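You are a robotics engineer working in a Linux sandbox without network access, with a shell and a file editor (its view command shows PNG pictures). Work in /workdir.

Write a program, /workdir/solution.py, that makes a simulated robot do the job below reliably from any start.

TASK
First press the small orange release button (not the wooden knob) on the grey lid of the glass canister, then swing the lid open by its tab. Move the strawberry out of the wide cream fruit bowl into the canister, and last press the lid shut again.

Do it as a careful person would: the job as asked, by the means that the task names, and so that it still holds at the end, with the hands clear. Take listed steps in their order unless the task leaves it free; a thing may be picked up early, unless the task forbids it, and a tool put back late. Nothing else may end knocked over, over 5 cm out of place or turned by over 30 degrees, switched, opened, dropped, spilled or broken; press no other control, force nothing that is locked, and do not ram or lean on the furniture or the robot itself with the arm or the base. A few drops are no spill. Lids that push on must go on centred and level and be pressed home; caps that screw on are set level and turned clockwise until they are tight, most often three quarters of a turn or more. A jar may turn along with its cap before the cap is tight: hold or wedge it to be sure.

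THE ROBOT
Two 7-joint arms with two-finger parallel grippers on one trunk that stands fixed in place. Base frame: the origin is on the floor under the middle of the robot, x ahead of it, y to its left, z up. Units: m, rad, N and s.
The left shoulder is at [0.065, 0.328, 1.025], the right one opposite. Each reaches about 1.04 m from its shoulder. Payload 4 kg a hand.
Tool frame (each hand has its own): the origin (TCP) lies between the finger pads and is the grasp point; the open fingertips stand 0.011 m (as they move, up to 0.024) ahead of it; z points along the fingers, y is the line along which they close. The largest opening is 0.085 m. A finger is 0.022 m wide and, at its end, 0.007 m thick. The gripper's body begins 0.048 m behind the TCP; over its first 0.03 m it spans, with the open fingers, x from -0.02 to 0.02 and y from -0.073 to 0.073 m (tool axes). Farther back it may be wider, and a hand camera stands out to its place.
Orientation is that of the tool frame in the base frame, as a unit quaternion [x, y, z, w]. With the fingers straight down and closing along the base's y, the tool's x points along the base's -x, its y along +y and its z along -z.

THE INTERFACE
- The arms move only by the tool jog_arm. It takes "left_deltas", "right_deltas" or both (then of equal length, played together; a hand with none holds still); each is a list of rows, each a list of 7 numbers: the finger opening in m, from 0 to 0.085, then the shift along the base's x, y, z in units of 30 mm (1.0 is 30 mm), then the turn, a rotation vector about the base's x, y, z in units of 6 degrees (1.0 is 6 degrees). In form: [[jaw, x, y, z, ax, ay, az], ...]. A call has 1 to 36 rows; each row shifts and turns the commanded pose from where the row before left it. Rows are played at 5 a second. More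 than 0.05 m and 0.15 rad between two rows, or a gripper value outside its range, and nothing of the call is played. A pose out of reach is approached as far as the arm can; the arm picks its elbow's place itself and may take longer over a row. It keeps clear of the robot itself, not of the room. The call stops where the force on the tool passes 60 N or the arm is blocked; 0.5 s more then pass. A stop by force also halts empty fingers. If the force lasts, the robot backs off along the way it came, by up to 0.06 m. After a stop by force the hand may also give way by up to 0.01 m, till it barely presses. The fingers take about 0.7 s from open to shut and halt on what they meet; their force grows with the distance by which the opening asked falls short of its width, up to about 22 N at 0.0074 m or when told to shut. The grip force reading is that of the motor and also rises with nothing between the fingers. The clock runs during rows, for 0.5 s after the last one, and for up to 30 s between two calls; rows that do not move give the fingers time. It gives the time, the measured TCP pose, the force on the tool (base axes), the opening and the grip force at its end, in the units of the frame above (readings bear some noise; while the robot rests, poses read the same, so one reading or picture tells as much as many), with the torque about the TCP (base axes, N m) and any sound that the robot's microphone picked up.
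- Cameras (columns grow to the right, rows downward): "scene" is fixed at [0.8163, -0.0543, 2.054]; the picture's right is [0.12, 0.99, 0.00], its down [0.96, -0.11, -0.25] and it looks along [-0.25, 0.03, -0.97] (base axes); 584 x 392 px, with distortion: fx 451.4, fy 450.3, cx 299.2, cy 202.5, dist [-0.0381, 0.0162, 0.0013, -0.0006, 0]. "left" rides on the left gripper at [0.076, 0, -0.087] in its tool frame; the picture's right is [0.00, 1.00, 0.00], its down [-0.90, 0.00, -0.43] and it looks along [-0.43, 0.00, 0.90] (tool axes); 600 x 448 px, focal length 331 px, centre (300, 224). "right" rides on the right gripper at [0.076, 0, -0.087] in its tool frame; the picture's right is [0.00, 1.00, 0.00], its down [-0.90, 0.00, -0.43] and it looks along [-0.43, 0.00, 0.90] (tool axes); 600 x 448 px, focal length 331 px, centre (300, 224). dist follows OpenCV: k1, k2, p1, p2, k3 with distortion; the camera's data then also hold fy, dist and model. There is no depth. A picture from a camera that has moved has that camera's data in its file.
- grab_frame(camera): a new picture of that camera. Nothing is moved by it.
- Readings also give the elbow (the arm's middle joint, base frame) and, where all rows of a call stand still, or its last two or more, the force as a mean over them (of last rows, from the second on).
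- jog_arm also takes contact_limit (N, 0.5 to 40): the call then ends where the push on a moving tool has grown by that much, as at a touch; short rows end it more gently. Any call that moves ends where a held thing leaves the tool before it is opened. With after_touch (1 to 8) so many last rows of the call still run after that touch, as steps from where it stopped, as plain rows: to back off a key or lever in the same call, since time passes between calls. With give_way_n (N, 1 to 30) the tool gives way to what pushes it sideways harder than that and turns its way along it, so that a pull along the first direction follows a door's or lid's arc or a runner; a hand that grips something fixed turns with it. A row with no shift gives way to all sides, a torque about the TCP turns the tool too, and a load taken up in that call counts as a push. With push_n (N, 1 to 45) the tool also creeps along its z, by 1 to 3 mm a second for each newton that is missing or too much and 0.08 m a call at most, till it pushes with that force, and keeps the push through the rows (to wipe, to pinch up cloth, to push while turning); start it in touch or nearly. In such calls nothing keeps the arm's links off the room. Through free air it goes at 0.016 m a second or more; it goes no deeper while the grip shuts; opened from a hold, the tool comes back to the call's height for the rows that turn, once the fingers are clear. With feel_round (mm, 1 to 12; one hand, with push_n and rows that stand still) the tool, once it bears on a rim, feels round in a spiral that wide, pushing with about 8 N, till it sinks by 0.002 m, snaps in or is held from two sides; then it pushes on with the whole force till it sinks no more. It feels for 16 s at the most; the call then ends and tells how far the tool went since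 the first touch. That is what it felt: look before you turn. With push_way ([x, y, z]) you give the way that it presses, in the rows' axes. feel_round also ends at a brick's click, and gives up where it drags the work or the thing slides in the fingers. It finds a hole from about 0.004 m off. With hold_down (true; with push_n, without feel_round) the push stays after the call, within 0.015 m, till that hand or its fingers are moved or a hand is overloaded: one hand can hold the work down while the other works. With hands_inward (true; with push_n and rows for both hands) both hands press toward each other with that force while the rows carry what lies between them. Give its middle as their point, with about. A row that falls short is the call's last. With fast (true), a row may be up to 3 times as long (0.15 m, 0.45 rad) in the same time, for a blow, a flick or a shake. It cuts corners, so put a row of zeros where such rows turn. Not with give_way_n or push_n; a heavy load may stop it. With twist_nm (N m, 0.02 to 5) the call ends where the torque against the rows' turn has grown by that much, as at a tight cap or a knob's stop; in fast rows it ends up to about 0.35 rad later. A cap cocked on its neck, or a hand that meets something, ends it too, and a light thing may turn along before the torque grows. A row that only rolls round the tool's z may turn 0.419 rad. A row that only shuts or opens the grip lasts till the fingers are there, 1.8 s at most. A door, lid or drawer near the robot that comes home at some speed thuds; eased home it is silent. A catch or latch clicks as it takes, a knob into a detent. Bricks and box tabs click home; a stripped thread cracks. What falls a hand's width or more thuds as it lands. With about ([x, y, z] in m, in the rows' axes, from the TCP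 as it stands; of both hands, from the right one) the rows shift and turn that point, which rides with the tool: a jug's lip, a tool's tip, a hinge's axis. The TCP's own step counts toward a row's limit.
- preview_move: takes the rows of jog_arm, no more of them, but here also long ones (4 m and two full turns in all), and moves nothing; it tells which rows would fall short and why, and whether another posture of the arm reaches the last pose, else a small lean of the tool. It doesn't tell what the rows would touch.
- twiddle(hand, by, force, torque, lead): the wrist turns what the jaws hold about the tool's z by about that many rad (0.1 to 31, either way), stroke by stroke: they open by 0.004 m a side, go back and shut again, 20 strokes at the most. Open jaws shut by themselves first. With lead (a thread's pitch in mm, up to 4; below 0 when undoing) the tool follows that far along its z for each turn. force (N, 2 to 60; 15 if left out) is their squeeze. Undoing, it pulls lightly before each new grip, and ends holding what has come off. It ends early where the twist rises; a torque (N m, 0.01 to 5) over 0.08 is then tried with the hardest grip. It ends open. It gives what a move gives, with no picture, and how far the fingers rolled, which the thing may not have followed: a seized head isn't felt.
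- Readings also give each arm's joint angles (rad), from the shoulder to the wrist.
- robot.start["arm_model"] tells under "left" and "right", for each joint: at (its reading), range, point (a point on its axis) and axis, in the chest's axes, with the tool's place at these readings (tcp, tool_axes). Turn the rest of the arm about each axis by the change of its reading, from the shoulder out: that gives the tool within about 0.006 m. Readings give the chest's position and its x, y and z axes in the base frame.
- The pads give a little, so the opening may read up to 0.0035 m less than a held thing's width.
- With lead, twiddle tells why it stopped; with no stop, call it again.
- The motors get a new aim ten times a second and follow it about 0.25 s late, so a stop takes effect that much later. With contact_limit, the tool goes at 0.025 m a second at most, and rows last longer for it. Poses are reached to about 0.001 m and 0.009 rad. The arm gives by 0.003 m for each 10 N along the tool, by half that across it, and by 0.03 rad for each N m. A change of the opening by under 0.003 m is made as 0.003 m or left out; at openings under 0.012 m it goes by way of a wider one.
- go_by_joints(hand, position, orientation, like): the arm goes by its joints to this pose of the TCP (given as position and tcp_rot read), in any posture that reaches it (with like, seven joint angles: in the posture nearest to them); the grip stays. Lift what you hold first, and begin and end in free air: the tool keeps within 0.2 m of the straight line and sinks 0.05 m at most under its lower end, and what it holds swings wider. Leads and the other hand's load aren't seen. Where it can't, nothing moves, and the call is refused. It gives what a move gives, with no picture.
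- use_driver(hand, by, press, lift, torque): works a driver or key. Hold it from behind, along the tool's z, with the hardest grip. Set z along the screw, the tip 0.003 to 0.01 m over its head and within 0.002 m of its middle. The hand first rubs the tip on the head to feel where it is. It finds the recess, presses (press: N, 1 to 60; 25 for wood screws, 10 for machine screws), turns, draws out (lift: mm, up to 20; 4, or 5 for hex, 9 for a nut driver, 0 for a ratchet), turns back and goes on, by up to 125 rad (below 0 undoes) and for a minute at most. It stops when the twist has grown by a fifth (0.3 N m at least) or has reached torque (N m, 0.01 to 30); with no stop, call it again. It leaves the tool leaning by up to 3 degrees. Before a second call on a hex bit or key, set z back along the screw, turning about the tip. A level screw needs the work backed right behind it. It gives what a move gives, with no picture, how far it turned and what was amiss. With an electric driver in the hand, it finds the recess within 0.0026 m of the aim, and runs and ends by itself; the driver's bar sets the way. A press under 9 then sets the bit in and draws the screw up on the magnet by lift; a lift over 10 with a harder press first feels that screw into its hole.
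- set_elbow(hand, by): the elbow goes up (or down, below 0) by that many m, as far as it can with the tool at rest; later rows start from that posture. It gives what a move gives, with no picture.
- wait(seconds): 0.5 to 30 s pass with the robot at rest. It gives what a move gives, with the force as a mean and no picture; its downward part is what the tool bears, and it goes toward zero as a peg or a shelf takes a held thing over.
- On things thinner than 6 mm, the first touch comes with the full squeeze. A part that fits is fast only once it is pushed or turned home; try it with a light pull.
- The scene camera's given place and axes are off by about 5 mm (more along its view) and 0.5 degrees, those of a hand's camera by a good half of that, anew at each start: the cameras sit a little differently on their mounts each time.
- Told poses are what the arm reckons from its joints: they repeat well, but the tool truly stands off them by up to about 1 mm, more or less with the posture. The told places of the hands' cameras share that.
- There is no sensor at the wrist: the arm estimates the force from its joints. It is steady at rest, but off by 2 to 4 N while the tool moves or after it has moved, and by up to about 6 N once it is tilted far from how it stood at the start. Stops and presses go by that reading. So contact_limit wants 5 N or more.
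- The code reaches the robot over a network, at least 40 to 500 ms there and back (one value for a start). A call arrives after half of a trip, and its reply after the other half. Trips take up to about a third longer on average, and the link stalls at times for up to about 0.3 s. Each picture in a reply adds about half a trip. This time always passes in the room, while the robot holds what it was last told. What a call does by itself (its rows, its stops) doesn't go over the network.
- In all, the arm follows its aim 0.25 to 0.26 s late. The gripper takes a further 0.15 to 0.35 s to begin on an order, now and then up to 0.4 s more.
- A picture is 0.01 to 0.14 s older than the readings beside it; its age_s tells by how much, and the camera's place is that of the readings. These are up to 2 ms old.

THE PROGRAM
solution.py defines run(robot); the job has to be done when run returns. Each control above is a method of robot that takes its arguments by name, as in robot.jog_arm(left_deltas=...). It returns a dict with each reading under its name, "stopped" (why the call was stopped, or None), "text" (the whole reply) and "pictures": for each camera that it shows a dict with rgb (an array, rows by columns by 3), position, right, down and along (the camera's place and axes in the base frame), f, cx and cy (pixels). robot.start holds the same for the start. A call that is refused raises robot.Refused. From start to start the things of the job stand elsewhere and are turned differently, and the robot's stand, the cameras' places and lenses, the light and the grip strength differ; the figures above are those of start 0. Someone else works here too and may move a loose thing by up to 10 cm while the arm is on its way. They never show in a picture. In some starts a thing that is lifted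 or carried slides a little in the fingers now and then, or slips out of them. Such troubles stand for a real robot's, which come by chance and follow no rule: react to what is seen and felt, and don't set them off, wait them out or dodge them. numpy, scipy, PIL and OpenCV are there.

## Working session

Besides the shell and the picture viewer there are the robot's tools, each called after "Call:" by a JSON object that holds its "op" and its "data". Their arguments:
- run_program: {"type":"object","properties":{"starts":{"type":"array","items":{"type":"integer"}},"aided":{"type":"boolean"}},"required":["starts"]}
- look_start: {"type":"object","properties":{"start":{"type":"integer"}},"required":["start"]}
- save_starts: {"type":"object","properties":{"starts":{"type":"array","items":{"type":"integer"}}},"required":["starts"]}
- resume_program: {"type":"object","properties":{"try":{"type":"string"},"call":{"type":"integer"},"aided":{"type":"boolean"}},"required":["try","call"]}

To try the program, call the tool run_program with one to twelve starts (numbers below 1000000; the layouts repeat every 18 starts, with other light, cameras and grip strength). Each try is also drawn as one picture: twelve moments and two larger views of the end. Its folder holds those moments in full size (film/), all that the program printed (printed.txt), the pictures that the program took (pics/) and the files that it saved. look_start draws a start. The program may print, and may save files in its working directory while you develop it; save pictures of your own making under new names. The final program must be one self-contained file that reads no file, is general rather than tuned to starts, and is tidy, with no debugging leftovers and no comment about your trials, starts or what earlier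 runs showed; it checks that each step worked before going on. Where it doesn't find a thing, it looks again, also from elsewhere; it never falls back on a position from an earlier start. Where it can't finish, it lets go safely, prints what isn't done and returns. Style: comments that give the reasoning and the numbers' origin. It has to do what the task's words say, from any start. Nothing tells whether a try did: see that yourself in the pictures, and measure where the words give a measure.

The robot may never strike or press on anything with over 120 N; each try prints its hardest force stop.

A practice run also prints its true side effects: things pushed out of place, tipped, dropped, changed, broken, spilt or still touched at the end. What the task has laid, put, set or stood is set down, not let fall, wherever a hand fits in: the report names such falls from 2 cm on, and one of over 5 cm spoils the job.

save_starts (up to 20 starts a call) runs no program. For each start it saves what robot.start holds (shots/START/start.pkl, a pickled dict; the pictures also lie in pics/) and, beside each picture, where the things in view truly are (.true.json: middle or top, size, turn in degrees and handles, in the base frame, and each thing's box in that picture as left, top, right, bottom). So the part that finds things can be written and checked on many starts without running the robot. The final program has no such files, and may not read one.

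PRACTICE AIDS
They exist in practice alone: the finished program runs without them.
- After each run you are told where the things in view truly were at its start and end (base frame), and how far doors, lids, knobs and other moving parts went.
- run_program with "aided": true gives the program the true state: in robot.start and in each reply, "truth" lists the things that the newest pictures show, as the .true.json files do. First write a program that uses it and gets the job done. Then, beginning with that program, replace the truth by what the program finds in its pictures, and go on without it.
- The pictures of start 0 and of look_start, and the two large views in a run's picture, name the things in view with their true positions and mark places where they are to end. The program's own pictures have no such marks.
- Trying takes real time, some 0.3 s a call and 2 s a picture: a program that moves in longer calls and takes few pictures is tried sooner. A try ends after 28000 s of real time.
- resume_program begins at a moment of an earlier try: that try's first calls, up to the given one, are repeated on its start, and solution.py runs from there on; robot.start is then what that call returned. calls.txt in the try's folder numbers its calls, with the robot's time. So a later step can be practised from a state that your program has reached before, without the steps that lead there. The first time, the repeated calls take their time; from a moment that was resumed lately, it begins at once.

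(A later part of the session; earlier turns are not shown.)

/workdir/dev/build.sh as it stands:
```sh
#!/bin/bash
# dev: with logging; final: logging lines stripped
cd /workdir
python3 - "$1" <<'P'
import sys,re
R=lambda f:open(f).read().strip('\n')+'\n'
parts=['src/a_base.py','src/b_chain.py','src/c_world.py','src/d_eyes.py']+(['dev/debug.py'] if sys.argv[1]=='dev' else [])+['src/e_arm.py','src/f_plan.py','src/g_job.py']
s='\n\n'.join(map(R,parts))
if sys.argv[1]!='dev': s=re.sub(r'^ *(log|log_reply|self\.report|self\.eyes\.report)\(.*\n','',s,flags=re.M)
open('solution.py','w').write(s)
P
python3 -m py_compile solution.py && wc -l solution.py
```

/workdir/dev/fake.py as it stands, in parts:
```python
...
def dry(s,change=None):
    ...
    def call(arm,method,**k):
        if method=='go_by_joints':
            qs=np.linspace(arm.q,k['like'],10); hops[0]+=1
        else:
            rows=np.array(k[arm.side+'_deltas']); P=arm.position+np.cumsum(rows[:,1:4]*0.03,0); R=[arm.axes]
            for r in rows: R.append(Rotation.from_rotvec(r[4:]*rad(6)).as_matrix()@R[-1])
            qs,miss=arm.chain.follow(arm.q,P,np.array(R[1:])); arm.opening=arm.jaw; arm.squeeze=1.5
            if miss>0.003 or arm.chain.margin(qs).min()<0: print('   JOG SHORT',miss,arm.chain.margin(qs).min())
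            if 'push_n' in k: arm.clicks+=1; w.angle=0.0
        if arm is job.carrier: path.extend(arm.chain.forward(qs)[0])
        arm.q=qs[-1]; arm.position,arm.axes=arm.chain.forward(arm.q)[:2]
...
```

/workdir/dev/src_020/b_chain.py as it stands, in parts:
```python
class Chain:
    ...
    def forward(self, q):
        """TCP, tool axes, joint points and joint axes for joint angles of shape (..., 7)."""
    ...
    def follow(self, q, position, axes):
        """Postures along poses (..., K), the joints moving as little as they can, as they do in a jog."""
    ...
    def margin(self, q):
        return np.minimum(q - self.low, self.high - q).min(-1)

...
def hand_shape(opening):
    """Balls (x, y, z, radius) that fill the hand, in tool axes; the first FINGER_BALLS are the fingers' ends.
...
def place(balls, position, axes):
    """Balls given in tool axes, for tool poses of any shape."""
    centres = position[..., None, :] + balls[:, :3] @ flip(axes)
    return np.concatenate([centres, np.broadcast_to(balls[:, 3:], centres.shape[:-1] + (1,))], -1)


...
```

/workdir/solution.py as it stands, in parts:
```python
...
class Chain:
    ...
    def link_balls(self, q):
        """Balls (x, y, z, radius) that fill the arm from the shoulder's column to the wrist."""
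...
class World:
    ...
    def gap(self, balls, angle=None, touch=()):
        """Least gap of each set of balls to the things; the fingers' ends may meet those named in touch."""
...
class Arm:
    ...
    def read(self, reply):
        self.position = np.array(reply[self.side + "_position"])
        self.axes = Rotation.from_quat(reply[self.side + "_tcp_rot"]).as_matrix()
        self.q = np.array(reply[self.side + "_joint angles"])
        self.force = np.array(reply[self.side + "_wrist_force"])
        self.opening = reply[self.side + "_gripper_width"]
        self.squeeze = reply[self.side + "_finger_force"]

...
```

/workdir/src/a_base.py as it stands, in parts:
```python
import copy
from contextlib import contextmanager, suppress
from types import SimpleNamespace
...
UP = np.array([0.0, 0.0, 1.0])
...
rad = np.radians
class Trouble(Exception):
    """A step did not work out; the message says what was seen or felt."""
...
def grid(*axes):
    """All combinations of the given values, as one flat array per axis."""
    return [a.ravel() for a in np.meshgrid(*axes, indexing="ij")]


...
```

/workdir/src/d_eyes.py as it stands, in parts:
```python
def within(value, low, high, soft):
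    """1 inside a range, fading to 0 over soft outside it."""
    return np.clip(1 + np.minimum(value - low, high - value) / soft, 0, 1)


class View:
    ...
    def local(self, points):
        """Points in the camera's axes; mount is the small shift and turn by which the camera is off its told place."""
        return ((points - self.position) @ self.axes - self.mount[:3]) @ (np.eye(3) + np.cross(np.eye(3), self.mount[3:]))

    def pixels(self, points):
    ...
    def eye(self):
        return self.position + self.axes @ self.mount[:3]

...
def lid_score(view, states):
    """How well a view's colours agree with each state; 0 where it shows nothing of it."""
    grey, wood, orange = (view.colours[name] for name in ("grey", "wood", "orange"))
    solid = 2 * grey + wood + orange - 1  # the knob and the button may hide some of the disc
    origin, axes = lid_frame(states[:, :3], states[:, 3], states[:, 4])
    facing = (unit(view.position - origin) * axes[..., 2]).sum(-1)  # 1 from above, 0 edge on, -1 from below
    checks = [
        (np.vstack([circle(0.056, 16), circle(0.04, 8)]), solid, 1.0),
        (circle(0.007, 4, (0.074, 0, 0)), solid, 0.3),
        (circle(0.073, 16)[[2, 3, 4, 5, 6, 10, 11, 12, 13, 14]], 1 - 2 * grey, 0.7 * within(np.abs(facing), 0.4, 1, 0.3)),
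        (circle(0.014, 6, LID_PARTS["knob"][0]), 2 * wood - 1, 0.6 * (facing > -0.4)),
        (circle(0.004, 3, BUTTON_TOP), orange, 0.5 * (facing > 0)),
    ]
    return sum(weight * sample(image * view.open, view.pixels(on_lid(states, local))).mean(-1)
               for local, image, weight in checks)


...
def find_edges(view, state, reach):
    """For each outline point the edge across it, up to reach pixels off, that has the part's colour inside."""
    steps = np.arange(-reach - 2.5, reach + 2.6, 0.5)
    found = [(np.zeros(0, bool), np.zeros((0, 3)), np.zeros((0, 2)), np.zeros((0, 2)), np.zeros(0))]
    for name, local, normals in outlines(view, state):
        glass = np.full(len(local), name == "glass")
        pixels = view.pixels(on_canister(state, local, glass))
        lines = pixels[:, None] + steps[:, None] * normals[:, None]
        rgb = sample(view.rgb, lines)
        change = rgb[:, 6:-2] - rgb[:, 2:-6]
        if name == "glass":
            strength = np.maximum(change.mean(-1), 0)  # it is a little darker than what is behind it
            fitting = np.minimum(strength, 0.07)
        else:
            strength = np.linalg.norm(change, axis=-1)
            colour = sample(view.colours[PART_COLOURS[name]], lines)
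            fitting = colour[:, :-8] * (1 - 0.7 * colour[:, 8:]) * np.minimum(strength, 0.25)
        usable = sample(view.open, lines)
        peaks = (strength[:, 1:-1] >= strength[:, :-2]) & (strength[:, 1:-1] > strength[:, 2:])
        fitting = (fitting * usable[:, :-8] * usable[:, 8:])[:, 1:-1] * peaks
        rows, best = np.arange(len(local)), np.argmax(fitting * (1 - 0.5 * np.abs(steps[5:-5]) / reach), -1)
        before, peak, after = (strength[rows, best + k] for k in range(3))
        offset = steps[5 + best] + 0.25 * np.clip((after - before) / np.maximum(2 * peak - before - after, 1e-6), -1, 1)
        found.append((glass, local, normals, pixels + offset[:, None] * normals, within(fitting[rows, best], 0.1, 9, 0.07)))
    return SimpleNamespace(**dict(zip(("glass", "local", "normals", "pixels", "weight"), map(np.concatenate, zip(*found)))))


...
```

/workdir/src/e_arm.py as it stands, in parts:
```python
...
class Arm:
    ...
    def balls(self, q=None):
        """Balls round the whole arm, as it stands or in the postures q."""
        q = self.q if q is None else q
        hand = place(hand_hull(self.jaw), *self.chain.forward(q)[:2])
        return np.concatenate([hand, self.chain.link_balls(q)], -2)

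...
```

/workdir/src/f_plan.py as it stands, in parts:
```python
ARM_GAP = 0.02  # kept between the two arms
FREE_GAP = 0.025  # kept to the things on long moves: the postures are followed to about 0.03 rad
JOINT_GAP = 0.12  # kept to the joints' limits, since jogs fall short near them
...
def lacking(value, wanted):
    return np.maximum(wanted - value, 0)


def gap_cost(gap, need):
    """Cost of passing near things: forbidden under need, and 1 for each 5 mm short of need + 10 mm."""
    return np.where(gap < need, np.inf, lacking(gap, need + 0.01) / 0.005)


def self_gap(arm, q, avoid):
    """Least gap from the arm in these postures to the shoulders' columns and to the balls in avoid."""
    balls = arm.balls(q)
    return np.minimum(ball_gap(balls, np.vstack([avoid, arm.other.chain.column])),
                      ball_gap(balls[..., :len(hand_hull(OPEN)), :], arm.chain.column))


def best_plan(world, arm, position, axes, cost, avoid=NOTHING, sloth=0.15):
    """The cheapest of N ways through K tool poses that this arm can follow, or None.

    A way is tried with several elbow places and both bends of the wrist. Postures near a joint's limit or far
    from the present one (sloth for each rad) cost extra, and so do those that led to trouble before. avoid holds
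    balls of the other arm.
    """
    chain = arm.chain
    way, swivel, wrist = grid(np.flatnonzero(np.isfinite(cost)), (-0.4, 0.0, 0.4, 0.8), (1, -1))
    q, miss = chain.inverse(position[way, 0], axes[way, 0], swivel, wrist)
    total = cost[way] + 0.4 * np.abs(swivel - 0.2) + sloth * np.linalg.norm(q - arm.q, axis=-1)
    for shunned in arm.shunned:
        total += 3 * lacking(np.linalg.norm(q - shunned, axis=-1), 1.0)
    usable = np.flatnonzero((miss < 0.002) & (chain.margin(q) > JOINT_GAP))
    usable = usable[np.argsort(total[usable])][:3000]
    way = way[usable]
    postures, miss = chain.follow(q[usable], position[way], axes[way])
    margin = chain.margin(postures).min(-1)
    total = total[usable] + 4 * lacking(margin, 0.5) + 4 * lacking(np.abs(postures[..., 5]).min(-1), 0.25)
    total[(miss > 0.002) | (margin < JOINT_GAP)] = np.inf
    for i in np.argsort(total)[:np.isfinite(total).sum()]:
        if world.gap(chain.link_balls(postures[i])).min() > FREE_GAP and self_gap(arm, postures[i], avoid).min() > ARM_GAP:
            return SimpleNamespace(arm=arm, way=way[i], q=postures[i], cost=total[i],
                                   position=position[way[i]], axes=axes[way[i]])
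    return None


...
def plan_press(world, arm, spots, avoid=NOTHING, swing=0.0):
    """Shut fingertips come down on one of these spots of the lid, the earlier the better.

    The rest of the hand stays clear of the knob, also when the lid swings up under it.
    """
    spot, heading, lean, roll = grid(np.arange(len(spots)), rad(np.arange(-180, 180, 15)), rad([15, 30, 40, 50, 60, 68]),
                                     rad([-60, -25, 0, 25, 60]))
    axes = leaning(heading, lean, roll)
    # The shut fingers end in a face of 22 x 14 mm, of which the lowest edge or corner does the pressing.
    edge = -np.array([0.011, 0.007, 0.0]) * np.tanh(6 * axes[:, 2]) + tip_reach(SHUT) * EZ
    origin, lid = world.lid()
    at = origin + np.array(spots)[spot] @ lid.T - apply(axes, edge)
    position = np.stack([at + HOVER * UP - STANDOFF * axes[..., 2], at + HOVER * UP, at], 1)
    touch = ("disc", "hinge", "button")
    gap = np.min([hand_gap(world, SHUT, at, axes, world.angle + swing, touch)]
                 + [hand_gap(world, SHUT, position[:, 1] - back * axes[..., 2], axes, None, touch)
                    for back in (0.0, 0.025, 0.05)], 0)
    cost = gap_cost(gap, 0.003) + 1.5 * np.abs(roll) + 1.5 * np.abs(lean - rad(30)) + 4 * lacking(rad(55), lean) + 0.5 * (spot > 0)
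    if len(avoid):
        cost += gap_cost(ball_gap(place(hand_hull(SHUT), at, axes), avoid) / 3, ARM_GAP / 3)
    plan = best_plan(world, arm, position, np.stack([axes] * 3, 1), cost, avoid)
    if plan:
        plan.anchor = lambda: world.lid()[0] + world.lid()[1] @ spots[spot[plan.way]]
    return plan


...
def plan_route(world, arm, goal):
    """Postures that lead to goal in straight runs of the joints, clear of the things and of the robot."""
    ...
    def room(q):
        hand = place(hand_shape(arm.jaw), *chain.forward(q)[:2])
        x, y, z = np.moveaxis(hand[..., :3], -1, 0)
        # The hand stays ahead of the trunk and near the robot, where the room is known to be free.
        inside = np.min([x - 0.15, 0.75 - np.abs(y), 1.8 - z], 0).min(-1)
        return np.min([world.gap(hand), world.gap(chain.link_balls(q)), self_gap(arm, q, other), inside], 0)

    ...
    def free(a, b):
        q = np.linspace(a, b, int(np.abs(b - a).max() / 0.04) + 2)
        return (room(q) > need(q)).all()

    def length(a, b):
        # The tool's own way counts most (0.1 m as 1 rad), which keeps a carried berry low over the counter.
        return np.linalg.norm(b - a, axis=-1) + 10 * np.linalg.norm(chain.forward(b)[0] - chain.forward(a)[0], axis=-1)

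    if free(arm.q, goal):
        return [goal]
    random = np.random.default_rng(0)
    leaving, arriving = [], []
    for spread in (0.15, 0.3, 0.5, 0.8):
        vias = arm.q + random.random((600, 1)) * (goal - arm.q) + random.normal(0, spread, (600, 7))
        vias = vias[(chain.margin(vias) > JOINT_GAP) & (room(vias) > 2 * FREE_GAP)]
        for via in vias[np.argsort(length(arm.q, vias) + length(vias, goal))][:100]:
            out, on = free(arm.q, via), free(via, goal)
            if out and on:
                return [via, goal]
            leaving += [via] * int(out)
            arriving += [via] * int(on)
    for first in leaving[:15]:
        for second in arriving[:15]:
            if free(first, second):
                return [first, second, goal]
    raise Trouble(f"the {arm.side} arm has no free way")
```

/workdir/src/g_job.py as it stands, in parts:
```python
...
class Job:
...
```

```bash
cd /workdir && sed -i 's/arm.squeeze=1.5/arm.squeeze=1.5*(arm.jaw<0.028)/' dev/fake.py && python3 - <<'P'
def sub(f,a,b):
    f='src/'+f; s=open(f).read(); assert s.count(a)==1,(f,a,s.count(a)); open(f,'w').write(s.replace(a,b))
sub('a_base.py','import copy\n','''"""Vent and open a vacuum canister, put a strawberry from a bowl into it, and press its lid shut.

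The canister's place and its lid's angle come from fitting its outline to the pictures of all three cameras; the
berry is a red patch of the right size, the bowl a yellowish ring. Each touch is planned for both arms, checked
against balls that fill the hand and the arm, and corrected by a last look from close by. After each step a click
or a picture has to show that it worked; if not, the hands look anew from elsewhere and try again.
Units are m, rad and N, in the base frame unless said otherwise.
"""
import copy
''')
sub('d_eyes.py','''        return ((points - self.position) @ self.axes - self.mount[:3]) @ (np.eye(3) + np.cross(np.eye(3), self.mount[3:]))
''','''        shifted = (points - self.position) @ self.axes - self.mount[:3]
        return shifted @ (np.eye(3) + np.cross(np.eye(3), self.mount[3:]))
''')
sub('d_eyes.py','''    checks = [
''','''    face_on = within(np.abs(facing), 0.4, 1, 0.3)
    checks = [  # points on the lid, what they should show, weight
''')
sub('d_eyes.py','0.7 * within(np.abs(facing), 0.4, 1, 0.3)),','0.7 * face_on),')
sub('d_eyes.py','''        found.append((glass, local, normals, pixels + offset[:, None] * normals, within(fitting[rows, best], 0.1, 9, 0.07)))
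    return SimpleNamespace(**dict(zip(("glass", "local", "normals", "pixels", "weight"), map(np.concatenate, zip(*found)))))
''','''        weight = within(fitting[rows, best], 0.1, 9, 0.07)
        found.append((glass, local, normals, pixels + offset[:, None] * normals, weight))
    glass, local, normals, pixels, weight = map(np.concatenate, zip(*found))
    return SimpleNamespace(glass=glass, local=local, normals=normals, pixels=pixels, weight=weight)
''')
sub('f_plan.py','''        if world.gap(chain.link_balls(postures[i])).min() > FREE_GAP and self_gap(arm, postures[i], avoid).min() > ARM_GAP:
            return SimpleNamespace(arm=arm, way=way[i], q=postures[i], cost=total[i],
                                   position=position[way[i]], axes=axes[way[i]])
''','''        q = postures[i]
        if world.gap(chain.link_balls(q)).min() > FREE_GAP and self_gap(arm, q, avoid).min() > ARM_GAP:
            return SimpleNamespace(arm=arm, way=way[i], q=q, cost=total[i], position=position[way[i]],
                                   axes=axes[way[i]])
''')
sub('f_plan.py','''    spot, heading, lean, roll = grid(np.arange(len(spots)), rad(np.arange(-180, 180, 15)), rad([15, 30, 40, 50, 60, 68]),
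                                     rad([-60, -25, 0, 25, 60]))
''','''    spot, heading, lean, roll = grid(np.arange(len(spots)), rad(np.arange(-180, 180, 15)),
                                     rad([15, 30, 40, 50, 60, 68]), rad([-60, -25, 0, 25, 60]))
''')
sub('f_plan.py','''    cost = gap_cost(gap, 0.003) + 1.5 * np.abs(roll) + 1.5 * np.abs(lean - rad(30)) + 4 * lacking(rad(55), lean) + 0.5 * (spot > 0)
''','''    cost = gap_cost(gap, 0.003) + 0.5 * (spot > 0)
    cost += 1.5 * np.abs(roll) + 1.5 * np.abs(lean - rad(30)) + 4 * lacking(rad(55), lean)
''')
P
dev/build.sh final; awk 'length>120 {print FILENAME": "FNR": "length}' solution.py; python3 -m pyflakes solution.py 2>&1 | head; dev/build.sh dev; python3 dev/fake.py 'range(0,18)' 2>&1 | tail -20 | cut -c1-200
```

```text
1336 solution.py
python3.13: No module named pyflakes
1388 solution.py
0 ok hops 48 carry: aside 0.054 high 0.187 length 0.53
1 ok hops 54 carry: aside 0.015 high 0.191 length 0.62
2 ok hops 46 carry: aside 0.015 high 0.188 length 0.50
3 ok hops 50 carry: aside 0.069 high 0.604 length 1.25
4 ok hops 52 carry: aside 0.152 high 0.189 length 0.66
5 ok hops 41 carry: aside 0.036 high 0.182 length 0.51
6 ok hops 59 carry: aside 0.029 high 0.200 length 0.52
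7 ok hops 51 carry: aside 0.037 high 0.196 length 0.66
8 ok hops 37 carry: aside 0.017 high 0.191 length 0.63
9 ok hops 60 carry: aside 0.027 high 0.184 length 0.73
10 ok hops 49 carry: aside 0.019 high 0.182 length 0.57
11 ok hops 58 carry: aside 0.046 high 0.203 length 0.53
12 ok hops 56 carry: aside 0.027 high 0.194 length 0.51
13 ok hops 47 carry: aside 0.026 high 0.200 length 0.60
14 ok hops 48 carry: aside 0.086 high 0.342 length 0.74
15 ok hops 61 carry: aside 0.062 high 0.182 length 0.61
16 ok hops 42 carry: aside 0.034 high 0.193 length 0.53
17 ok hops 50 carry: aside 0.039 high 0.361 length 0.84
```

```bash
cd /workdir && cat > dev/t_carry.py <<'P'
import sys
sys.argv=sys.argv[:2]
exec(open('/workdir/dev/fake.py').read().split("if __name__")[0])
_t=Job.travel
def travel(s,arm,goal):
    if arm is s.carrier:
        r=plan_route(s.world,arm,goal)
        print(arm.side,'from',arm.q,'z',arm.axes[:,2],'x',arm.axes[:,0]); 
        for v in r: p,a=arm.chain.forward(v)[:2]; print('   via',v,p,'z',a[:,2],'x',a[:,0])
    _t(s,arm,goal)
Job.travel=travel
for s in eval(sys.argv[1]): dry(s)
P
python3 dev/t_carry.py '[3,14,17,4]'
```

```text
left from [ 0.255  0.871 -0.     0.579  0.025  1.527 -0.149] z [ 0.164 -0.017 -0.986] x [ 0.981 -0.103  0.165]
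   via [ 0.728  0.418  0.29   0.162 -0.165  1.512 -0.676] [ 0.551 -0.038  1.519] z [ 0.725 -0.481 -0.493] x [0.66  0.284 0.695]
   via [ 0.713  0.831 -0.     0.43   0.099  1.675  0.354] [ 0.588 -0.089  1.102] z [ 0.217 -0.058 -0.974] x [ 0.482 -0.861  0.159]
3 ok hops 50 carry: aside 0.069 high 0.604 length 1.25
left from [ 0.242  0.879 -0.     0.562  0.005  1.534 -0.032] z [ 0.161 -0.034 -0.986] x [ 0.965 -0.205  0.165]
   via [ 0.551  0.677 -0.032  0.449  0.297  1.34  -0.272] [0.726 0.007 1.257] z [ 0.656 -0.104 -0.747] x [ 0.718 -0.22   0.661]
   via [ 0.626  0.891 -0.     0.283  0.1    1.888  0.325] [ 0.596 -0.023  1.104] z [ 0.118  0.032 -0.993] x [ 0.606 -0.794  0.047]
14 ok hops 48 carry: aside 0.086 high 0.342 length 0.74
right from [ 0.313  0.924  0.     0.55   0.045  1.243 -0.109] z [ 0.406  0.086 -0.91 ] x [0.89  0.189 0.415]
   via [ 0.656  0.647 -0.149  0.426  0.148  1.369 -0.813] [0.624 0.13  1.276] z [ 0.512  0.395 -0.763] x [ 0.858 -0.199  0.473]
   via [ 1.064  0.772  0.     0.734  0.593  1.486 -1.332] [0.525 0.156 1.093] z [ 0.554 -0.148 -0.819] x [ 0.791 -0.212  0.574]
17 ok hops 50 carry: aside 0.039 high 0.361 length 0.84
left from [ 0.311  0.921  0.     0.556  0.044  1.239 -0.107] z [ 0.406 -0.086 -0.91 ] x [ 0.89  -0.189  0.415]
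   via [ 0.45   0.46   0.216  1.143 -0.023  1.194 -0.161] [0.643 0.161 1.104] z [ 0.353 -0.022 -0.936] x [ 0.93  -0.103  0.353]
   via [ 0.666  0.445  0.     1.226  0.076  1.004 -0.168] [ 0.569 -0.046  1.097] z [ 0.393 -0.227 -0.891] x [ 0.772 -0.446  0.454]
4 ok hops 52 carry: aside 0.152 high 0.189 length 0.66
```

```bash
cd /workdir && python3 - <<'P'
def sub(f,a,b):
    f='src/'+f; s=open(f).read(); assert s.count(a)==1,(f,a,s.count(a)); open(f,'w').write(s.replace(a,b))
sub('f_plan.py','''        return [goal]
    random = np.random.default_rng(0)
''','''        return [goal]
    # Up, across and down is tried next, as low as will do; after that, ways through postures picked at random.
    raised = np.array([arm.q, goal])
    for _ in range(5):
        position, axes = chain.forward(raised)[:2]
        raised = chain.follow(raised, position[:, None] + 0.03 * UP, axes[:, None])[0][:, 0]
        for route in ([raised[0], goal], [raised[1], goal], [*raised, goal]):
            if chain.margin(np.array(route)).min() > JOINT_GAP and all(map(free, [arm.q] + route, route)):
                return route
    random = np.random.default_rng(0)
''')
P
python3 dev/fake.py 'range(0,18)' 2>&1 | tail -20 | cut -c1-200
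```

```text
0 ok hops 51 carry: aside 0.033 high 0.212 length 0.55
1 ok hops 57 carry: aside 0.034 high 0.243 length 0.72
2 ok hops 53 carry: aside 0.007 high 0.218 length 0.52
3 ok hops 57 carry: aside 0.069 high 0.604 length 1.25
4 ok hops 56 carry: aside 0.152 high 0.189 length 0.66
5 ok hops 48 carry: aside 0.027 high 0.212 length 0.56
6 ok hops 60 carry: aside 0.027 high 0.212 length 0.54
7 ok hops 51 carry: aside 0.055 high 0.241 length 0.77
8 ok hops 41 carry: aside 0.016 high 0.212 length 0.66
9 ok hops 64 carry: aside 0.031 high 0.212 length 0.77
10 ok hops 53 carry: aside 0.019 high 0.212 length 0.60
11 ok hops 61 carry: aside 0.027 high 0.184 length 0.52
12 ok hops 62 carry: aside 0.027 high 0.212 length 0.53
13 ok hops 52 carry: aside 0.017 high 0.212 length 0.63
14 ok hops 50 carry: aside 0.086 high 0.342 length 0.74
15 ok hops 65 carry: aside 0.062 high 0.182 length 0.61
16 ok hops 47 carry: aside 0.007 high 0.218 length 0.55
17 ok hops 52 carry: aside 0.039 high 0.361 length 0.84
```

```bash
cd /workdir && cat > dev/t_carry.py <<'P'
import sys
sys.argv=sys.argv[:2]
exec(open('/workdir/dev/fake.py').read().split("if __name__")[0])
_t=Job.travel
def travel(s,arm,goal):
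    if arm is s.carrier:
        ch=arm.chain; w=s.world
        ends=np.array([arm.q,goal])
        for lift in range(0,4):
            q=np.linspace(*ends,9); hand=place(hand_shape(arm.jaw),*ch.forward(q)[:2])
            print(lift,'hand',(1000*w.gap(hand)).round(),'links',(1000*w.gap(ch.link_balls(q))).round().min(),'self',(1000*self_gap(arm,q,arm.other.balls())).round(),'margin',ch.margin(ends))
            p,a=ch.forward(ends)[:2]; ends=ch.follow(ends,p[:,None]+0.03*UP,a[:,None])[0][:,0]
        print('other',arm.other.position,'me',arm.position,'can',w.centre,np.degrees(w.yaw))
    _t(s,arm,goal)
Job.travel=travel
for s in eval(sys.argv[1]): dry(s)
P
python3 dev/t_carry.py '[3,14,17,4]'
```

```text
0 hand [ 65.  33.   1.  -4. -20. -41. -34. -17.  21.] links 98.0 self [337. 300. 264. 230. 197. 166. 138. 115.  99.] margin [0.515 0.367]
1 hand [ 72.  41.  15.  -1. -16. -34. -23.  -8.  28.] links 93.0 self [339. 303. 268. 235. 203. 174. 149. 128. 110.] margin [0.389 0.065]
2 hand [ 82.  55.  27.   6. -15. -15. -13.  -3.  32.] links 89.0 self [342. 308. 274. 242. 213. 186. 163. 145. 123.] margin [ 0.115 -0.149]
3 hand [ 87.  59.  37.   9.  -8. -15. -13.   4.  39.] links 79.0 self [344. 311. 280. 250. 223. 199. 179. 157. 139.] margin [-0.337  0.043]
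other [ 0.573 -0.248  1.065] me [0.724 0.163 1.028] can [ 0.601 -0.092  1.055] -105.70863782901574
3 ok hops 57 carry: aside 0.069 high 0.604 length 1.25
0 hand [ 55.  28.   5. -10. -20. -18. -17.   0.  19.] links 92.0 self [421. 396. 371. 344. 318. 291. 265. 232. 200.] margin [0.508 0.154]
1 hand [ 53.  28.   8.  -1.  -7. -14.  -8.   8.  31.] links 92.0 self [421. 396. 372. 346. 320. 294. 261. 229. 197.] margin [ 0.369 -0.006]
2 hand [58. 35. 15. -5. -8. -8. -5.  8. 24.] links 79.0 self [421. 396. 371. 346. 320. 288. 256. 224. 194.] margin [ 0.054 -0.488]
3 hand [ 58.  34.  13.  -5.  -9. -12.  -3.  14.  31.] links 81.0 self [421. 396. 371. 348. 317. 285. 254. 224. 195.] margin [-0.263 -0.137]
other [ 0.439 -0.305  1.306] me [0.727 0.166 1.028] can [ 0.603 -0.021  1.055] -79.02775976218835
14 ok hops 50 carry: aside 0.086 high 0.342 length 0.74
0 hand [ 60.  24.  26.  -5. -40. -35. -17.   3.  32.] links 64.0 self [387. 333. 281. 231. 183. 138.  98.  67.  51.] margin [0.515 0.556]
1 hand [ 79.  53.  43.  11. -31. -33. -20.  19.  54.] links 92.0 self [388. 335. 284. 234. 188. 145. 108.  81.  69.] margin [0.367 0.466]
2 hand [101.  83.  59.  27. -18. -19. -14.  24.  60.] links 86.0 self [391. 339. 289. 241. 196. 156. 122.  99.  91.] margin [0.086 0.357]
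3 hand [113. 105.  70.  31. -12.  -8.  -6.  30.  63.] links 75.0 self [389. 340. 293. 248. 206. 168. 139. 120. 114.] margin [-0.345  0.107]
other [0.511 0.297 1.065] me [ 0.802 -0.102  1.027] can [0.558 0.147 1.055] 107.52556837372288
17 ok hops 52 carry: aside 0.039 high 0.361 length 0.84
0 hand [ 57.  24.   7. -10. -30. -19. -15.  12.  37.] links 94.0 self [275. 243. 214. 182. 152. 127. 109.  85.  68.] margin [0.521 1.038]
1 hand [ 60.  34.  18.  -9. -16. -15. -12.  24.  58.] links 93.0 self [278. 243. 208. 176. 146. 122. 105.  81.  65.] margin [0.375 0.945]
2 hand [ 71.  52.  26.  -3. -15. -14. -10.  26.  62.] links 87.0 self [275. 240. 206. 174. 145. 121. 105.  83.  69.] margin [0.108 0.848]
3 hand [ 79.  56.  30.   7.  -7. -13. -10.  28.  66.] links 77.0 self [269. 237. 206. 176. 149. 126. 111.  92.  78.] margin [-0.296  0.744]
other [ 0.555 -0.202  1.18 ] me [0.802 0.104 1.027] can [ 0.593 -0.06   1.055] -166.6607510966366
4 ok hops 56 carry: aside 0.152 high 0.189 length 0.66
```

```bash
cd /workdir && python3 - <<'P'
s=open('src/f_plan.py').read()
a=s.index('    # Up, across and down is tried next')
s=s[:a]+'''    random = np.random.default_rng(0)
    spread = np.repeat([0.15, 0.3, 0.5, 0.8], 600)[:, None]
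    vias = arm.q + random.random(spread.shape) * (goal - arm.q) + spread * random.normal(size=(len(spread), 7))
    vias = vias[(chain.margin(vias) > JOINT_GAP) & (room(vias) > 2 * FREE_GAP)]
    vias = vias[np.argsort(length(arm.q, vias) + length(vias, goal))]
    leaving, arriving = [], []
    for via in np.vstack([vias[:200], vias[200::5]]):  # all the short detours, and a sample of the long ones
        out, on = free(arm.q, via), free(via, goal)
        if out and on:
            return [via, goal]
        if out or on:
            (leaving if out else arriving).append(via)
            for partner in sorted(arriving if out else leaving, key=lambda q: np.linalg.norm(q - via))[:4]:
                if free(via, partner):
                    return [via, partner, goal] if out else [partner, via, goal]
    raise Trouble(f"the {arm.side} arm has no free way")
'''
open('src/f_plan.py','w').write(s)
P
time python3 dev/fake.py 'range(0,18)' 2>&1 | tail -20 | cut -c1-200
```

```text
0 ok hops 48 carry: aside 0.033 high 0.182 length 0.53
1 ok hops 55 carry: aside 0.017 high 0.188 length 0.61
2 ok hops 48 carry: aside 0.023 high 0.188 length 0.49
3 ok hops 53 carry: aside 0.056 high 0.332 length 0.78
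4 ok hops 54 carry: aside 0.143 high 0.236 length 0.73
5 ok hops 42 carry: aside 0.027 high 0.186 length 0.52
6 ok hops 61 carry: aside 0.027 high 0.186 length 0.51
7 ok hops 51 carry: aside 0.054 high 0.198 length 0.66
8 ok hops 39 carry: aside 0.016 high 0.182 length 0.63
9 ok hops 60 carry: aside 0.027 high 0.182 length 0.73
10 ok hops 50 carry: aside 0.019 high 0.182 length 0.58
11 ok hops 60 carry: aside 0.027 high 0.183 length 0.51
12 ok hops 57 carry: aside 0.030 high 0.186 length 0.51
13 ok hops 47 carry: aside 0.017 high 0.182 length 0.59
14 ok hops 52 carry: aside 0.067 high 0.254 length 0.70
15 ok hops 62 carry: aside 0.048 high 0.199 length 0.61
16 ok hops 43 carry: aside 0.019 high 0.188 length 0.52
17 ok hops 53 carry: aside 0.124 high 0.333 length 0.92
real	3m26.042s
user	3m17.444s
sys	0m8.494s
```

```bash
cd /workdir && dev/build.sh dev && rm -rf dev/src_036 && cp -r src dev/src_036
```

```text
1388 solution.py
```

Call:
{"op": "run_program", "data": {"starts": [1009,1011,1013,1014,1023,1025,1008,1010,1012,1022,1018,1020], "aided": false}}

```text
start 1009: the program ran to its end; ended at 364 s after 216 calls; force stops 0; side effects: none; picture: runs/036_start1009/film.png
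truly, at the start (base frame, m): canister vent button middle [0.562, -0.011, 1.067], slid to -0.0 (shut 0.0, open 0.003); canister lid middle [0.522, -0.015, 1.055], turned to -0.0 degrees (shut 0.0, open 100.0); hulled strawberry middle [0.834, 0.15, 0.936], turned -90.0 degrees; vacuum canister middle [0.521, -0.014, 0.979], turned 41.0 degrees; canister pump middle [0.511, -0.003, 1.115], slid to -0.0 (shut 0.0, open 0.028)
truly, at the end (base frame, m): canister vent button middle [0.563, -0.012, 1.067], slid to -0.0 (shut 0.0, open 0.003); canister lid middle [0.522, -0.015, 1.055], turned to -0.0 degrees (shut 0.0, open 100.0); hulled strawberry middle [0.521, 0.004, 0.934], turned -151.0 degrees; vacuum canister middle [0.522, -0.015, 0.979], turned 41.0 degrees; canister pump middle [0.512, -0.003, 1.115], slid to -0.0 (shut 0.0, open 0.028); stoneware fruit bowl middle [0.894, 0.15, 0.948], turned -90.0 degrees
truly, parts that move: canister vent button slides from 0 (shut) to 3 (open) mm: -0 at the start, -0 to 3 on the way, -0 at the end; canister lid turns from 0 (shut) to 100 (open) degrees: -0 at the start, -0 to 96.1 on the way, -0 at the end; canister pump slides from 0 (shut) to 28 (open) mm: -0 at the start, -0 to -0 on the way, -0 at the end; island top drawer slides from 0 (shut) to 440 (open) mm: 0 at the start, 0 to 0 on the way, 0 at the end
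Done.

start 1011: the program ran to its end; ended at 346 s after 218 calls; force stops 0; side effects: none; picture: runs/036_start1011/film.png
truly, at the start (base frame, m): canister vent button middle [0.627, -0.124, 1.067], slid to -0.0 (shut 0.0, open 0.003); canister lid middle [0.601, -0.092, 1.055], turned to -0.0 degrees (shut 0.0, open 100.0); hulled strawberry middle [0.728, 0.163, 0.936], turned -45.0 degrees; vacuum canister middle [0.602, -0.091, 0.979], turned -16.0 degrees; canister pump middle [0.606, -0.077, 1.115], slid to -0.0 (shut 0.0, open 0.028)
truly, at the end (base frame, m): canister vent button middle [0.627, -0.125, 1.067], slid to -0.0 (shut 0.0, open 0.003); canister lid middle [0.602, -0.093, 1.055], turned to -0.0 degrees (shut 0.0, open 100.0); vacuum canister middle [0.602, -0.092, 0.979], turned -16.0 degrees; canister pump middle [0.606, -0.078, 1.115], slid to -0.0 (shut 0.0, open 0.028); stoneware fruit bowl middle [0.771, 0.205, 0.948], turned -45.0 degrees
truly, parts that move: canister vent button slides from 0 (shut) to 3 (open) mm: -0 at the start, -0 to 3 on the way, -0 at the end; canister lid turns from 0 (shut) to 100 (open) degrees: -0 at the start, -0 to 96.2 on the way, -0 at the end; canister pump slides from 0 (shut) to 28 (open) mm: -0 at the start, -0 to -0 on the way, -0 at the end
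Done.

start 1013: the program ran to its end; ended at 353 s after 203 calls; force stops 0; side effects: none; picture: runs/036_start1013/film.png
truly, at the start (base frame, m): canister vent button middle [0.681, 0.061, 1.067], slid to -0.0 (shut 0.0, open 0.003); canister lid middle [0.64, 0.068, 1.055], turned to -0.0 degrees (shut 0.0, open 100.0); hulled strawberry middle [0.87, -0.049, 0.936], turned -135.0 degrees; vacuum canister middle [0.64, 0.069, 0.979], turned 27.0 degrees; canister pump middle [0.633, 0.082, 1.115], slid to -0.0 (shut 0.0, open 0.028)
truly, at the end (base frame, m): canister vent button middle [0.682, 0.061, 1.067], slid to -0.0 (shut 0.0, open 0.003); canister lid middle [0.642, 0.067, 1.055], turned to -0.0 degrees (shut 0.0, open 100.0); hulled strawberry middle [0.648, 0.048, 0.93], turned 81.0 degrees; vacuum canister middle [0.641, 0.068, 0.979], turned 28.0 degrees; canister pump middle [0.634, 0.081, 1.115], slid to -0.0 (shut 0.0, open 0.028); stoneware fruit bowl middle [0.913, -0.091, 0.948], turned -135.0 degrees
truly, parts that move: canister vent button slides from 0 (shut) to 3 (open) mm: -0 at the start, -0 to 3 on the way, -0 at the end; canister lid turns from 0 (shut) to 100 (open) degrees: -0 at the start, -0 to 97.2 on the way, -0 at the end; canister pump slides from 0 (shut) to 28 (open) mm: -0 at the start, -0 to -0 on the way, -0 at the end
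Done.

start 1014: the program ran to its end; ended at 356 s after 220 calls; force stops 0; side effects: none; picture: runs/036_start1014/film.png
truly, at the start (base frame, m): canister vent button middle [0.542, -0.039, 1.067], slid to -0.0 (shut 0.0, open 0.003); canister lid middle [0.575, -0.063, 1.055], turned to -0.0 degrees (shut 0.0, open 100.0); hulled strawberry middle [0.701, 0.135, 0.936], turned -45.0 degrees; vacuum canister middle [0.575, -0.064, 0.979], turned 179.0 degrees; canister pump middle [0.575, -0.079, 1.115], slid to -0.0 (shut 0.0, open 0.028); stoneware fruit bowl middle [0.743, 0.177, 0.948], turned -45.0 degrees
truly, at the end (base frame, m): canister vent button middle [0.543, -0.038, 1.067], slid to -0.0 (shut 0.0, open 0.003); canister lid middle [0.576, -0.063, 1.055], turned to -0.0 degrees (shut 0.0, open 100.0); vacuum canister middle [0.576, -0.064, 0.979], turned 178.0 degrees; canister pump middle [0.575, -0.079, 1.115], slid to -0.0 (shut 0.0, open 0.028); stoneware fruit bowl middle [0.743, 0.177, 0.948], turned -45.0 degrees
truly, parts that move: canister vent button slides from 0 (shut) to 3 (open) mm: -0 at the start, -0 to 3 on the way, -0 at the end; canister lid turns from 0 (shut) to 100 (open) degrees: -0 at the start, -0 to 96.9 on the way, -0 at the end; canister pump slides from 0 (shut) to 28 (open) mm: -0 at the start, -0 to -0 on the way, -0 at the end
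Done.

start 1023: the program ran to its end; ended at 364 s after 223 calls; force stops 0; side effects: none; picture: runs/036_start1023/film.png
truly, at the start (base frame, m): canister vent button middle [0.605, -0.113, 1.067], slid to -0.0 (shut 0.0, open 0.003); canister lid middle [0.639, -0.092, 1.055], turned to -0.0 degrees (shut 0.0, open 100.0); hulled strawberry middle [0.934, 0.1, 0.936], turned -90.0 degrees; vacuum canister middle [0.64, -0.092, 0.979], turned -112.0 degrees; canister pump middle [0.654, -0.098, 1.115], slid to -0.0 (shut 0.0, open 0.028)
truly, at the end (base frame, m): canister vent button middle [0.603, -0.114, 1.067], slid to -0.0 (shut 0.0, open 0.003); canister lid middle [0.638, -0.092, 1.055], turned to -0.0 degrees (shut 0.0, open 100.0); hulled strawberry middle [0.645, -0.103, 0.934], turned -152.0 degrees; vacuum canister middle [0.639, -0.092, 0.979], turned -112.0 degrees; canister pump middle [0.653, -0.098, 1.115], slid to -0.0 (shut 0.0, open 0.028)
truly, parts that move: canister vent button slides from 0 (shut) to 3 (open) mm: -0 at the start, -0 to 3 on the way, -0 at the end; canister lid turns from 0 (shut) to 100 (open) degrees: -0 at the start, -0 to 96.7 on the way, -0 at the end; canister pump slides from 0 (shut) to 28 (open) mm: -0 at the start, -0 to -0 on the way, -0 at the end; island top drawer slides from 0 (shut) to 440 (open) mm: 0 at the start, 0 to 0 on the way, 0 at the end
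Done.

start 1025: the program ran to its end; ended at 419 s after 220 calls; force stops 0; side effects: none; picture: runs/036_start1025/film.png
truly, at the start (base frame, m): canister vent button middle [0.52, 0.16, 1.067], slid to -0.0 (shut 0.0, open 0.003); canister lid middle [0.558, 0.147, 1.055], turned to -0.0 degrees (shut 0.0, open 100.0); hulled strawberry middle [0.821, -0.098, 0.936], turned -135.0 degrees; vacuum canister middle [0.559, 0.146, 0.979], turned -163.0 degrees; canister pump middle [0.563, 0.131, 1.115], slid to -0.0 (shut 0.0, open 0.028)
truly, at the end (base frame, m): canister vent button middle [0.52, 0.16, 1.067], slid to -0.0 (shut 0.0, open 0.003); canister lid middle [0.559, 0.147, 1.055], turned to -0.0 degrees (shut 0.0, open 100.0); hulled strawberry middle [0.537, 0.133, 0.93], turned 20.0 degrees; vacuum canister middle [0.559, 0.146, 0.979], turned -163.0 degrees; canister pump middle [0.564, 0.132, 1.115], slid to -0.0 (shut 0.0, open 0.028)
truly, parts that move: canister vent button slides from 0 (shut) to 3 (open) mm: -0 at the start, -0 to 3 on the way, -0 at the end; canister lid turns from 0 (shut) to 100 (open) degrees: -0 at the start, -0 to 96.6 on the way, -0 at the end; canister pump slides from 0 (shut) to 28 (open) mm: -0 at the start, -0 to -0 on the way, -0 at the end; island top drawer slides from 0 (shut) to 440 (open) mm: 0 at the start, 0 to 0 on the way, 0 at the end; island middle drawer slides from 0 (shut) to 440 (open) mm: 0 at the start, 0 to 0 on the way, 0 at the end
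Done.

start 1008: the program ran to its end; ended at 414 s after 217 calls; force stops 0; side effects: none; picture: runs/036_start1008/film.png
truly, at the start (base frame, m): canister vent button middle [0.712, 0.076, 1.067], slid to -0.0 (shut 0.0, open 0.003); canister lid middle [0.675, 0.092, 1.055], turned to -0.0 degrees (shut 0.0, open 100.0); hulled strawberry middle [0.893, -0.045, 0.936], turned -135.0 degrees; vacuum canister middle [0.675, 0.093, 0.979], turned 12.0 degrees; canister pump middle [0.671, 0.108, 1.115], slid to -0.0 (shut 0.0, open 0.028)
truly, at the end (base frame, m): canister vent button middle [0.713, 0.075, 1.067], slid to -0.0 (shut 0.0, open 0.003); canister lid middle [0.676, 0.092, 1.055], turned to -0.0 degrees (shut 0.0, open 100.0); hulled strawberry middle [0.683, 0.102, 0.934], turned -113.0 degrees; vacuum canister middle [0.676, 0.093, 0.979], turned 13.0 degrees; canister pump middle [0.672, 0.107, 1.115], slid to -0.0 (shut 0.0, open 0.028); stoneware fruit bowl middle [0.936, -0.087, 0.948], turned -135.0 degrees
truly, parts that move: canister vent button slides from 0 (shut) to 3 (open) mm: -0 at the start, -0 to 3 on the way, -0 at the end; canister lid turns from 0 (shut) to 100 (open) degrees: -0 at the start, -0 to 97 on the way, -0 at the end; canister pump slides from 0 (shut) to 28 (open) mm: -0 at the start, -0 to -0 on the way, -0 at the end; island top drawer slides from 0 (shut) to 440 (open) mm: 0 at the start, 0 to 0 on the way, 0 at the end
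Done.

start 1010: the program ran to its end; ended at 342 s after 201 calls; force stops 0; side effects: none; picture: runs/036_start1010/film.png
truly, at the start (base frame, m): canister vent button middle [0.617, -0.039, 1.067], slid to -0.0 (shut 0.0, open 0.003); canister lid middle [0.577, -0.039, 1.055], turned to -0.0 degrees (shut 0.0, open 100.0); hulled strawberry middle [0.8, 0.007, 0.936], turned -90.0 degrees; vacuum canister middle [0.576, -0.038, 0.979], turned 36.0 degrees; canister pump middle [0.567, -0.026, 1.115], slid to -0.0 (shut 0.0, open 0.028)
truly, at the end (base frame, m): canister vent button middle [0.618, -0.04, 1.067], slid to -0.0 (shut 0.0, open 0.003); canister lid middle [0.577, -0.039, 1.055], turned to -0.0 degrees (shut 0.0, open 100.0); hulled strawberry middle [0.575, -0.043, 0.935], turned -119.0 degrees; vacuum canister middle [0.576, -0.038, 0.979], turned 35.0 degrees; canister pump middle [0.568, -0.026, 1.115], slid to -0.0 (shut 0.0, open 0.028); stoneware fruit bowl middle [0.86, 0.007, 0.948], turned -90.0 degrees
truly, parts that move: canister vent button slides from 0 (shut) to 3 (open) mm: -0 at the start, -0 to 3 on the way, -0 at the end; canister lid turns from 0 (shut) to 100 (open) degrees: -0 at the start, -0 to 96.3 on the way, -0 at the end; canister pump slides from 0 (shut) to 28 (open) mm: -0 at the start, -0 to -0 on the way, -0 at the end
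Done.

start 1012: the program ran to its end; ended at 431 s after 208 calls; force stops 0; side effects: none; picture: runs/036_start1012/film.png
truly, at the start (base frame, m): canister vent button middle [0.577, -0.098, 1.067], slid to -0.0 (shut 0.0, open 0.003); canister lid middle [0.593, -0.06, 1.055], turned to -0.0 degrees (shut 0.0, open 100.0); hulled strawberry middle [0.821, 0.1, 0.936], turned -90.0 degrees; vacuum canister middle [0.594, -0.06, 0.979], turned -77.0 degrees; canister pump middle [0.609, -0.057, 1.115], slid to -0.0 (shut 0.0, open 0.028)
truly, at the end (base frame, m): canister vent button middle [0.575, -0.099, 1.067], slid to -0.0 (shut 0.0, open 0.003); canister lid middle [0.592, -0.062, 1.055], turned to -0.0 degrees (shut 0.0, open 100.0); vacuum canister middle [0.592, -0.062, 0.979], turned -78.0 degrees; canister pump middle [0.607, -0.058, 1.115], slid to -0.0 (shut 0.0, open 0.028); stoneware fruit bowl middle [0.881, 0.1, 0.948], turned -90.0 degrees
truly, parts that move: canister vent button slides from 0 (shut) to 3 (open) mm: -0 at the start, -0 to 3 on the way, -0 at the end; canister lid turns from 0 (shut) to 100 (open) degrees: -0 at the start, -0 to 97 on the way, -0 at the end; canister pump slides from 0 (shut) to 28 (open) mm: -0 at the start, -0 to -0 on the way, -0 at the end
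Done.

start 1022: the program ran to its end; ended at 326 s after 214 calls; force stops 0; side effects: none; picture: runs/036_start1022/film.png
truly, at the start (base frame, m): canister vent button middle [0.64, -0.039, 1.067], slid to -0.0 (shut 0.0, open 0.003); canister lid middle [0.603, -0.021, 1.055], turned to -0.0 degrees (shut 0.0, open 100.0); hulled strawberry middle [0.731, 0.165, 0.936], turned -45.0 degrees; vacuum canister middle [0.603, -0.021, 0.979], turned 11.0 degrees; canister pump middle [0.6, -0.006, 1.115], slid to -0.0 (shut 0.0, open 0.028)
truly, at the end (base frame, m): canister vent button middle [0.641, -0.04, 1.067], slid to -0.0 (shut 0.0, open 0.003); canister lid middle [0.604, -0.023, 1.055], turned to -0.0 degrees (shut 0.0, open 100.0); vacuum canister middle [0.604, -0.022, 0.979], turned 11.0 degrees; canister pump middle [0.601, -0.007, 1.115], slid to -0.0 (shut 0.0, open 0.028); stoneware fruit bowl middle [0.774, 0.208, 0.948], turned -45.0 degrees
truly, parts that move: canister vent button slides from 0 (shut) to 3 (open) mm: -0 at the start, -0 to -0 on the way, -0 at the end; canister lid turns from 0 (shut) to 100 (open) degrees: -0 at the start, -0 to 96.4 on the way, -0 at the end; canister pump slides from 0 (shut) to 28 (open) mm: -0 at the start, -0 to -0 on the way, -0 at the end
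Done.

start 1018: the program ran to its end; ended at 380 s after 217 calls; force stops 0; side effects: none; picture: runs/036_start1018/film.png
truly, at the start (base frame, m): canister vent button middle [0.618, -0.152, 1.067], slid to -0.0 (shut 0.0, open 0.003); canister lid middle [0.654, -0.133, 1.055], turned to -0.0 degrees (shut 0.0, open 100.0); hulled strawberry middle [0.737, 0.171, 0.936], turned -45.0 degrees; vacuum canister middle [0.655, -0.133, 0.979], turned -116.0 degrees; canister pump middle [0.668, -0.139, 1.115], slid to -0.0 (shut 0.0, open 0.028)
truly, at the end (base frame, m): canister vent button middle [0.617, -0.152, 1.067], slid to -0.0 (shut 0.0, open 0.003); canister lid middle [0.653, -0.133, 1.055], turned to -0.0 degrees (shut 0.0, open 100.0); hulled strawberry middle [0.658, -0.152, 0.934], turned -120.0 degrees; vacuum canister middle [0.654, -0.133, 0.979], turned -115.0 degrees; canister pump middle [0.667, -0.139, 1.115], slid to -0.0 (shut 0.0, open 0.028); stoneware fruit bowl middle [0.779, 0.214, 0.948], turned -45.0 degrees
truly, parts that move: canister vent button slides from 0 (shut) to 3 (open) mm: -0 at the start, -0 to 3 on the way, -0 at the end; canister lid turns from 0 (shut) to 100 (open) degrees: -0 at the start, -0 to 96.2 on the way, -0 at the end; canister pump slides from 0 (shut) to 28 (open) mm: -0 at the start, -0 to -0 on the way, -0 at the end
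Done.

start 1020: the program ran to its end; ended at 394 s after 237 calls; force stops 0; side effects: none; picture: runs/036_start1020/film.png
truly, at the start (base frame, m): canister vent button middle [0.648, 0.044, 1.067], slid to -0.0 (shut 0.0, open 0.003); canister lid middle [0.612, 0.063, 1.055], turned to -0.0 degrees (shut 0.0, open 100.0); hulled strawberry middle [0.835, 0.013, 0.936], turned -135.0 degrees; vacuum canister middle [0.612, 0.064, 0.979], turned 8.0 degrees; canister pump middle [0.61, 0.079, 1.115], slid to -0.0 (shut 0.0, open 0.028)
truly, at the end (base frame, m): canister vent button middle [0.649, 0.043, 1.067], slid to -0.0 (shut 0.0, open 0.003); canister lid middle [0.613, 0.062, 1.055], turned to -0.0 degrees (shut 0.0, open 100.0); vacuum canister middle [0.613, 0.063, 0.979], turned 8.0 degrees; canister pump middle [0.611, 0.078, 1.115], slid to -0.0 (shut 0.0, open 0.028); stoneware fruit bowl middle [0.878, -0.029, 0.948], turned -135.0 degrees
truly, parts that move: canister vent button slides from 0 (shut) to 3 (open) mm: -0 at the start, -0 to 3 on the way, -0 at the end; canister lid turns from 0 (shut) to 100 (open) degrees: -0 at the start, -0 to 96.6 on the way, -0 at the end; canister pump slides from 0 (shut) to 28 (open) mm: -0 at the start, -0 to -0 on the way, -0 at the end; island top drawer slides from 0 (shut) to 440 (open) mm: 0 at the start, 0 to 0 on the way, 0 at the end
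Done.
```

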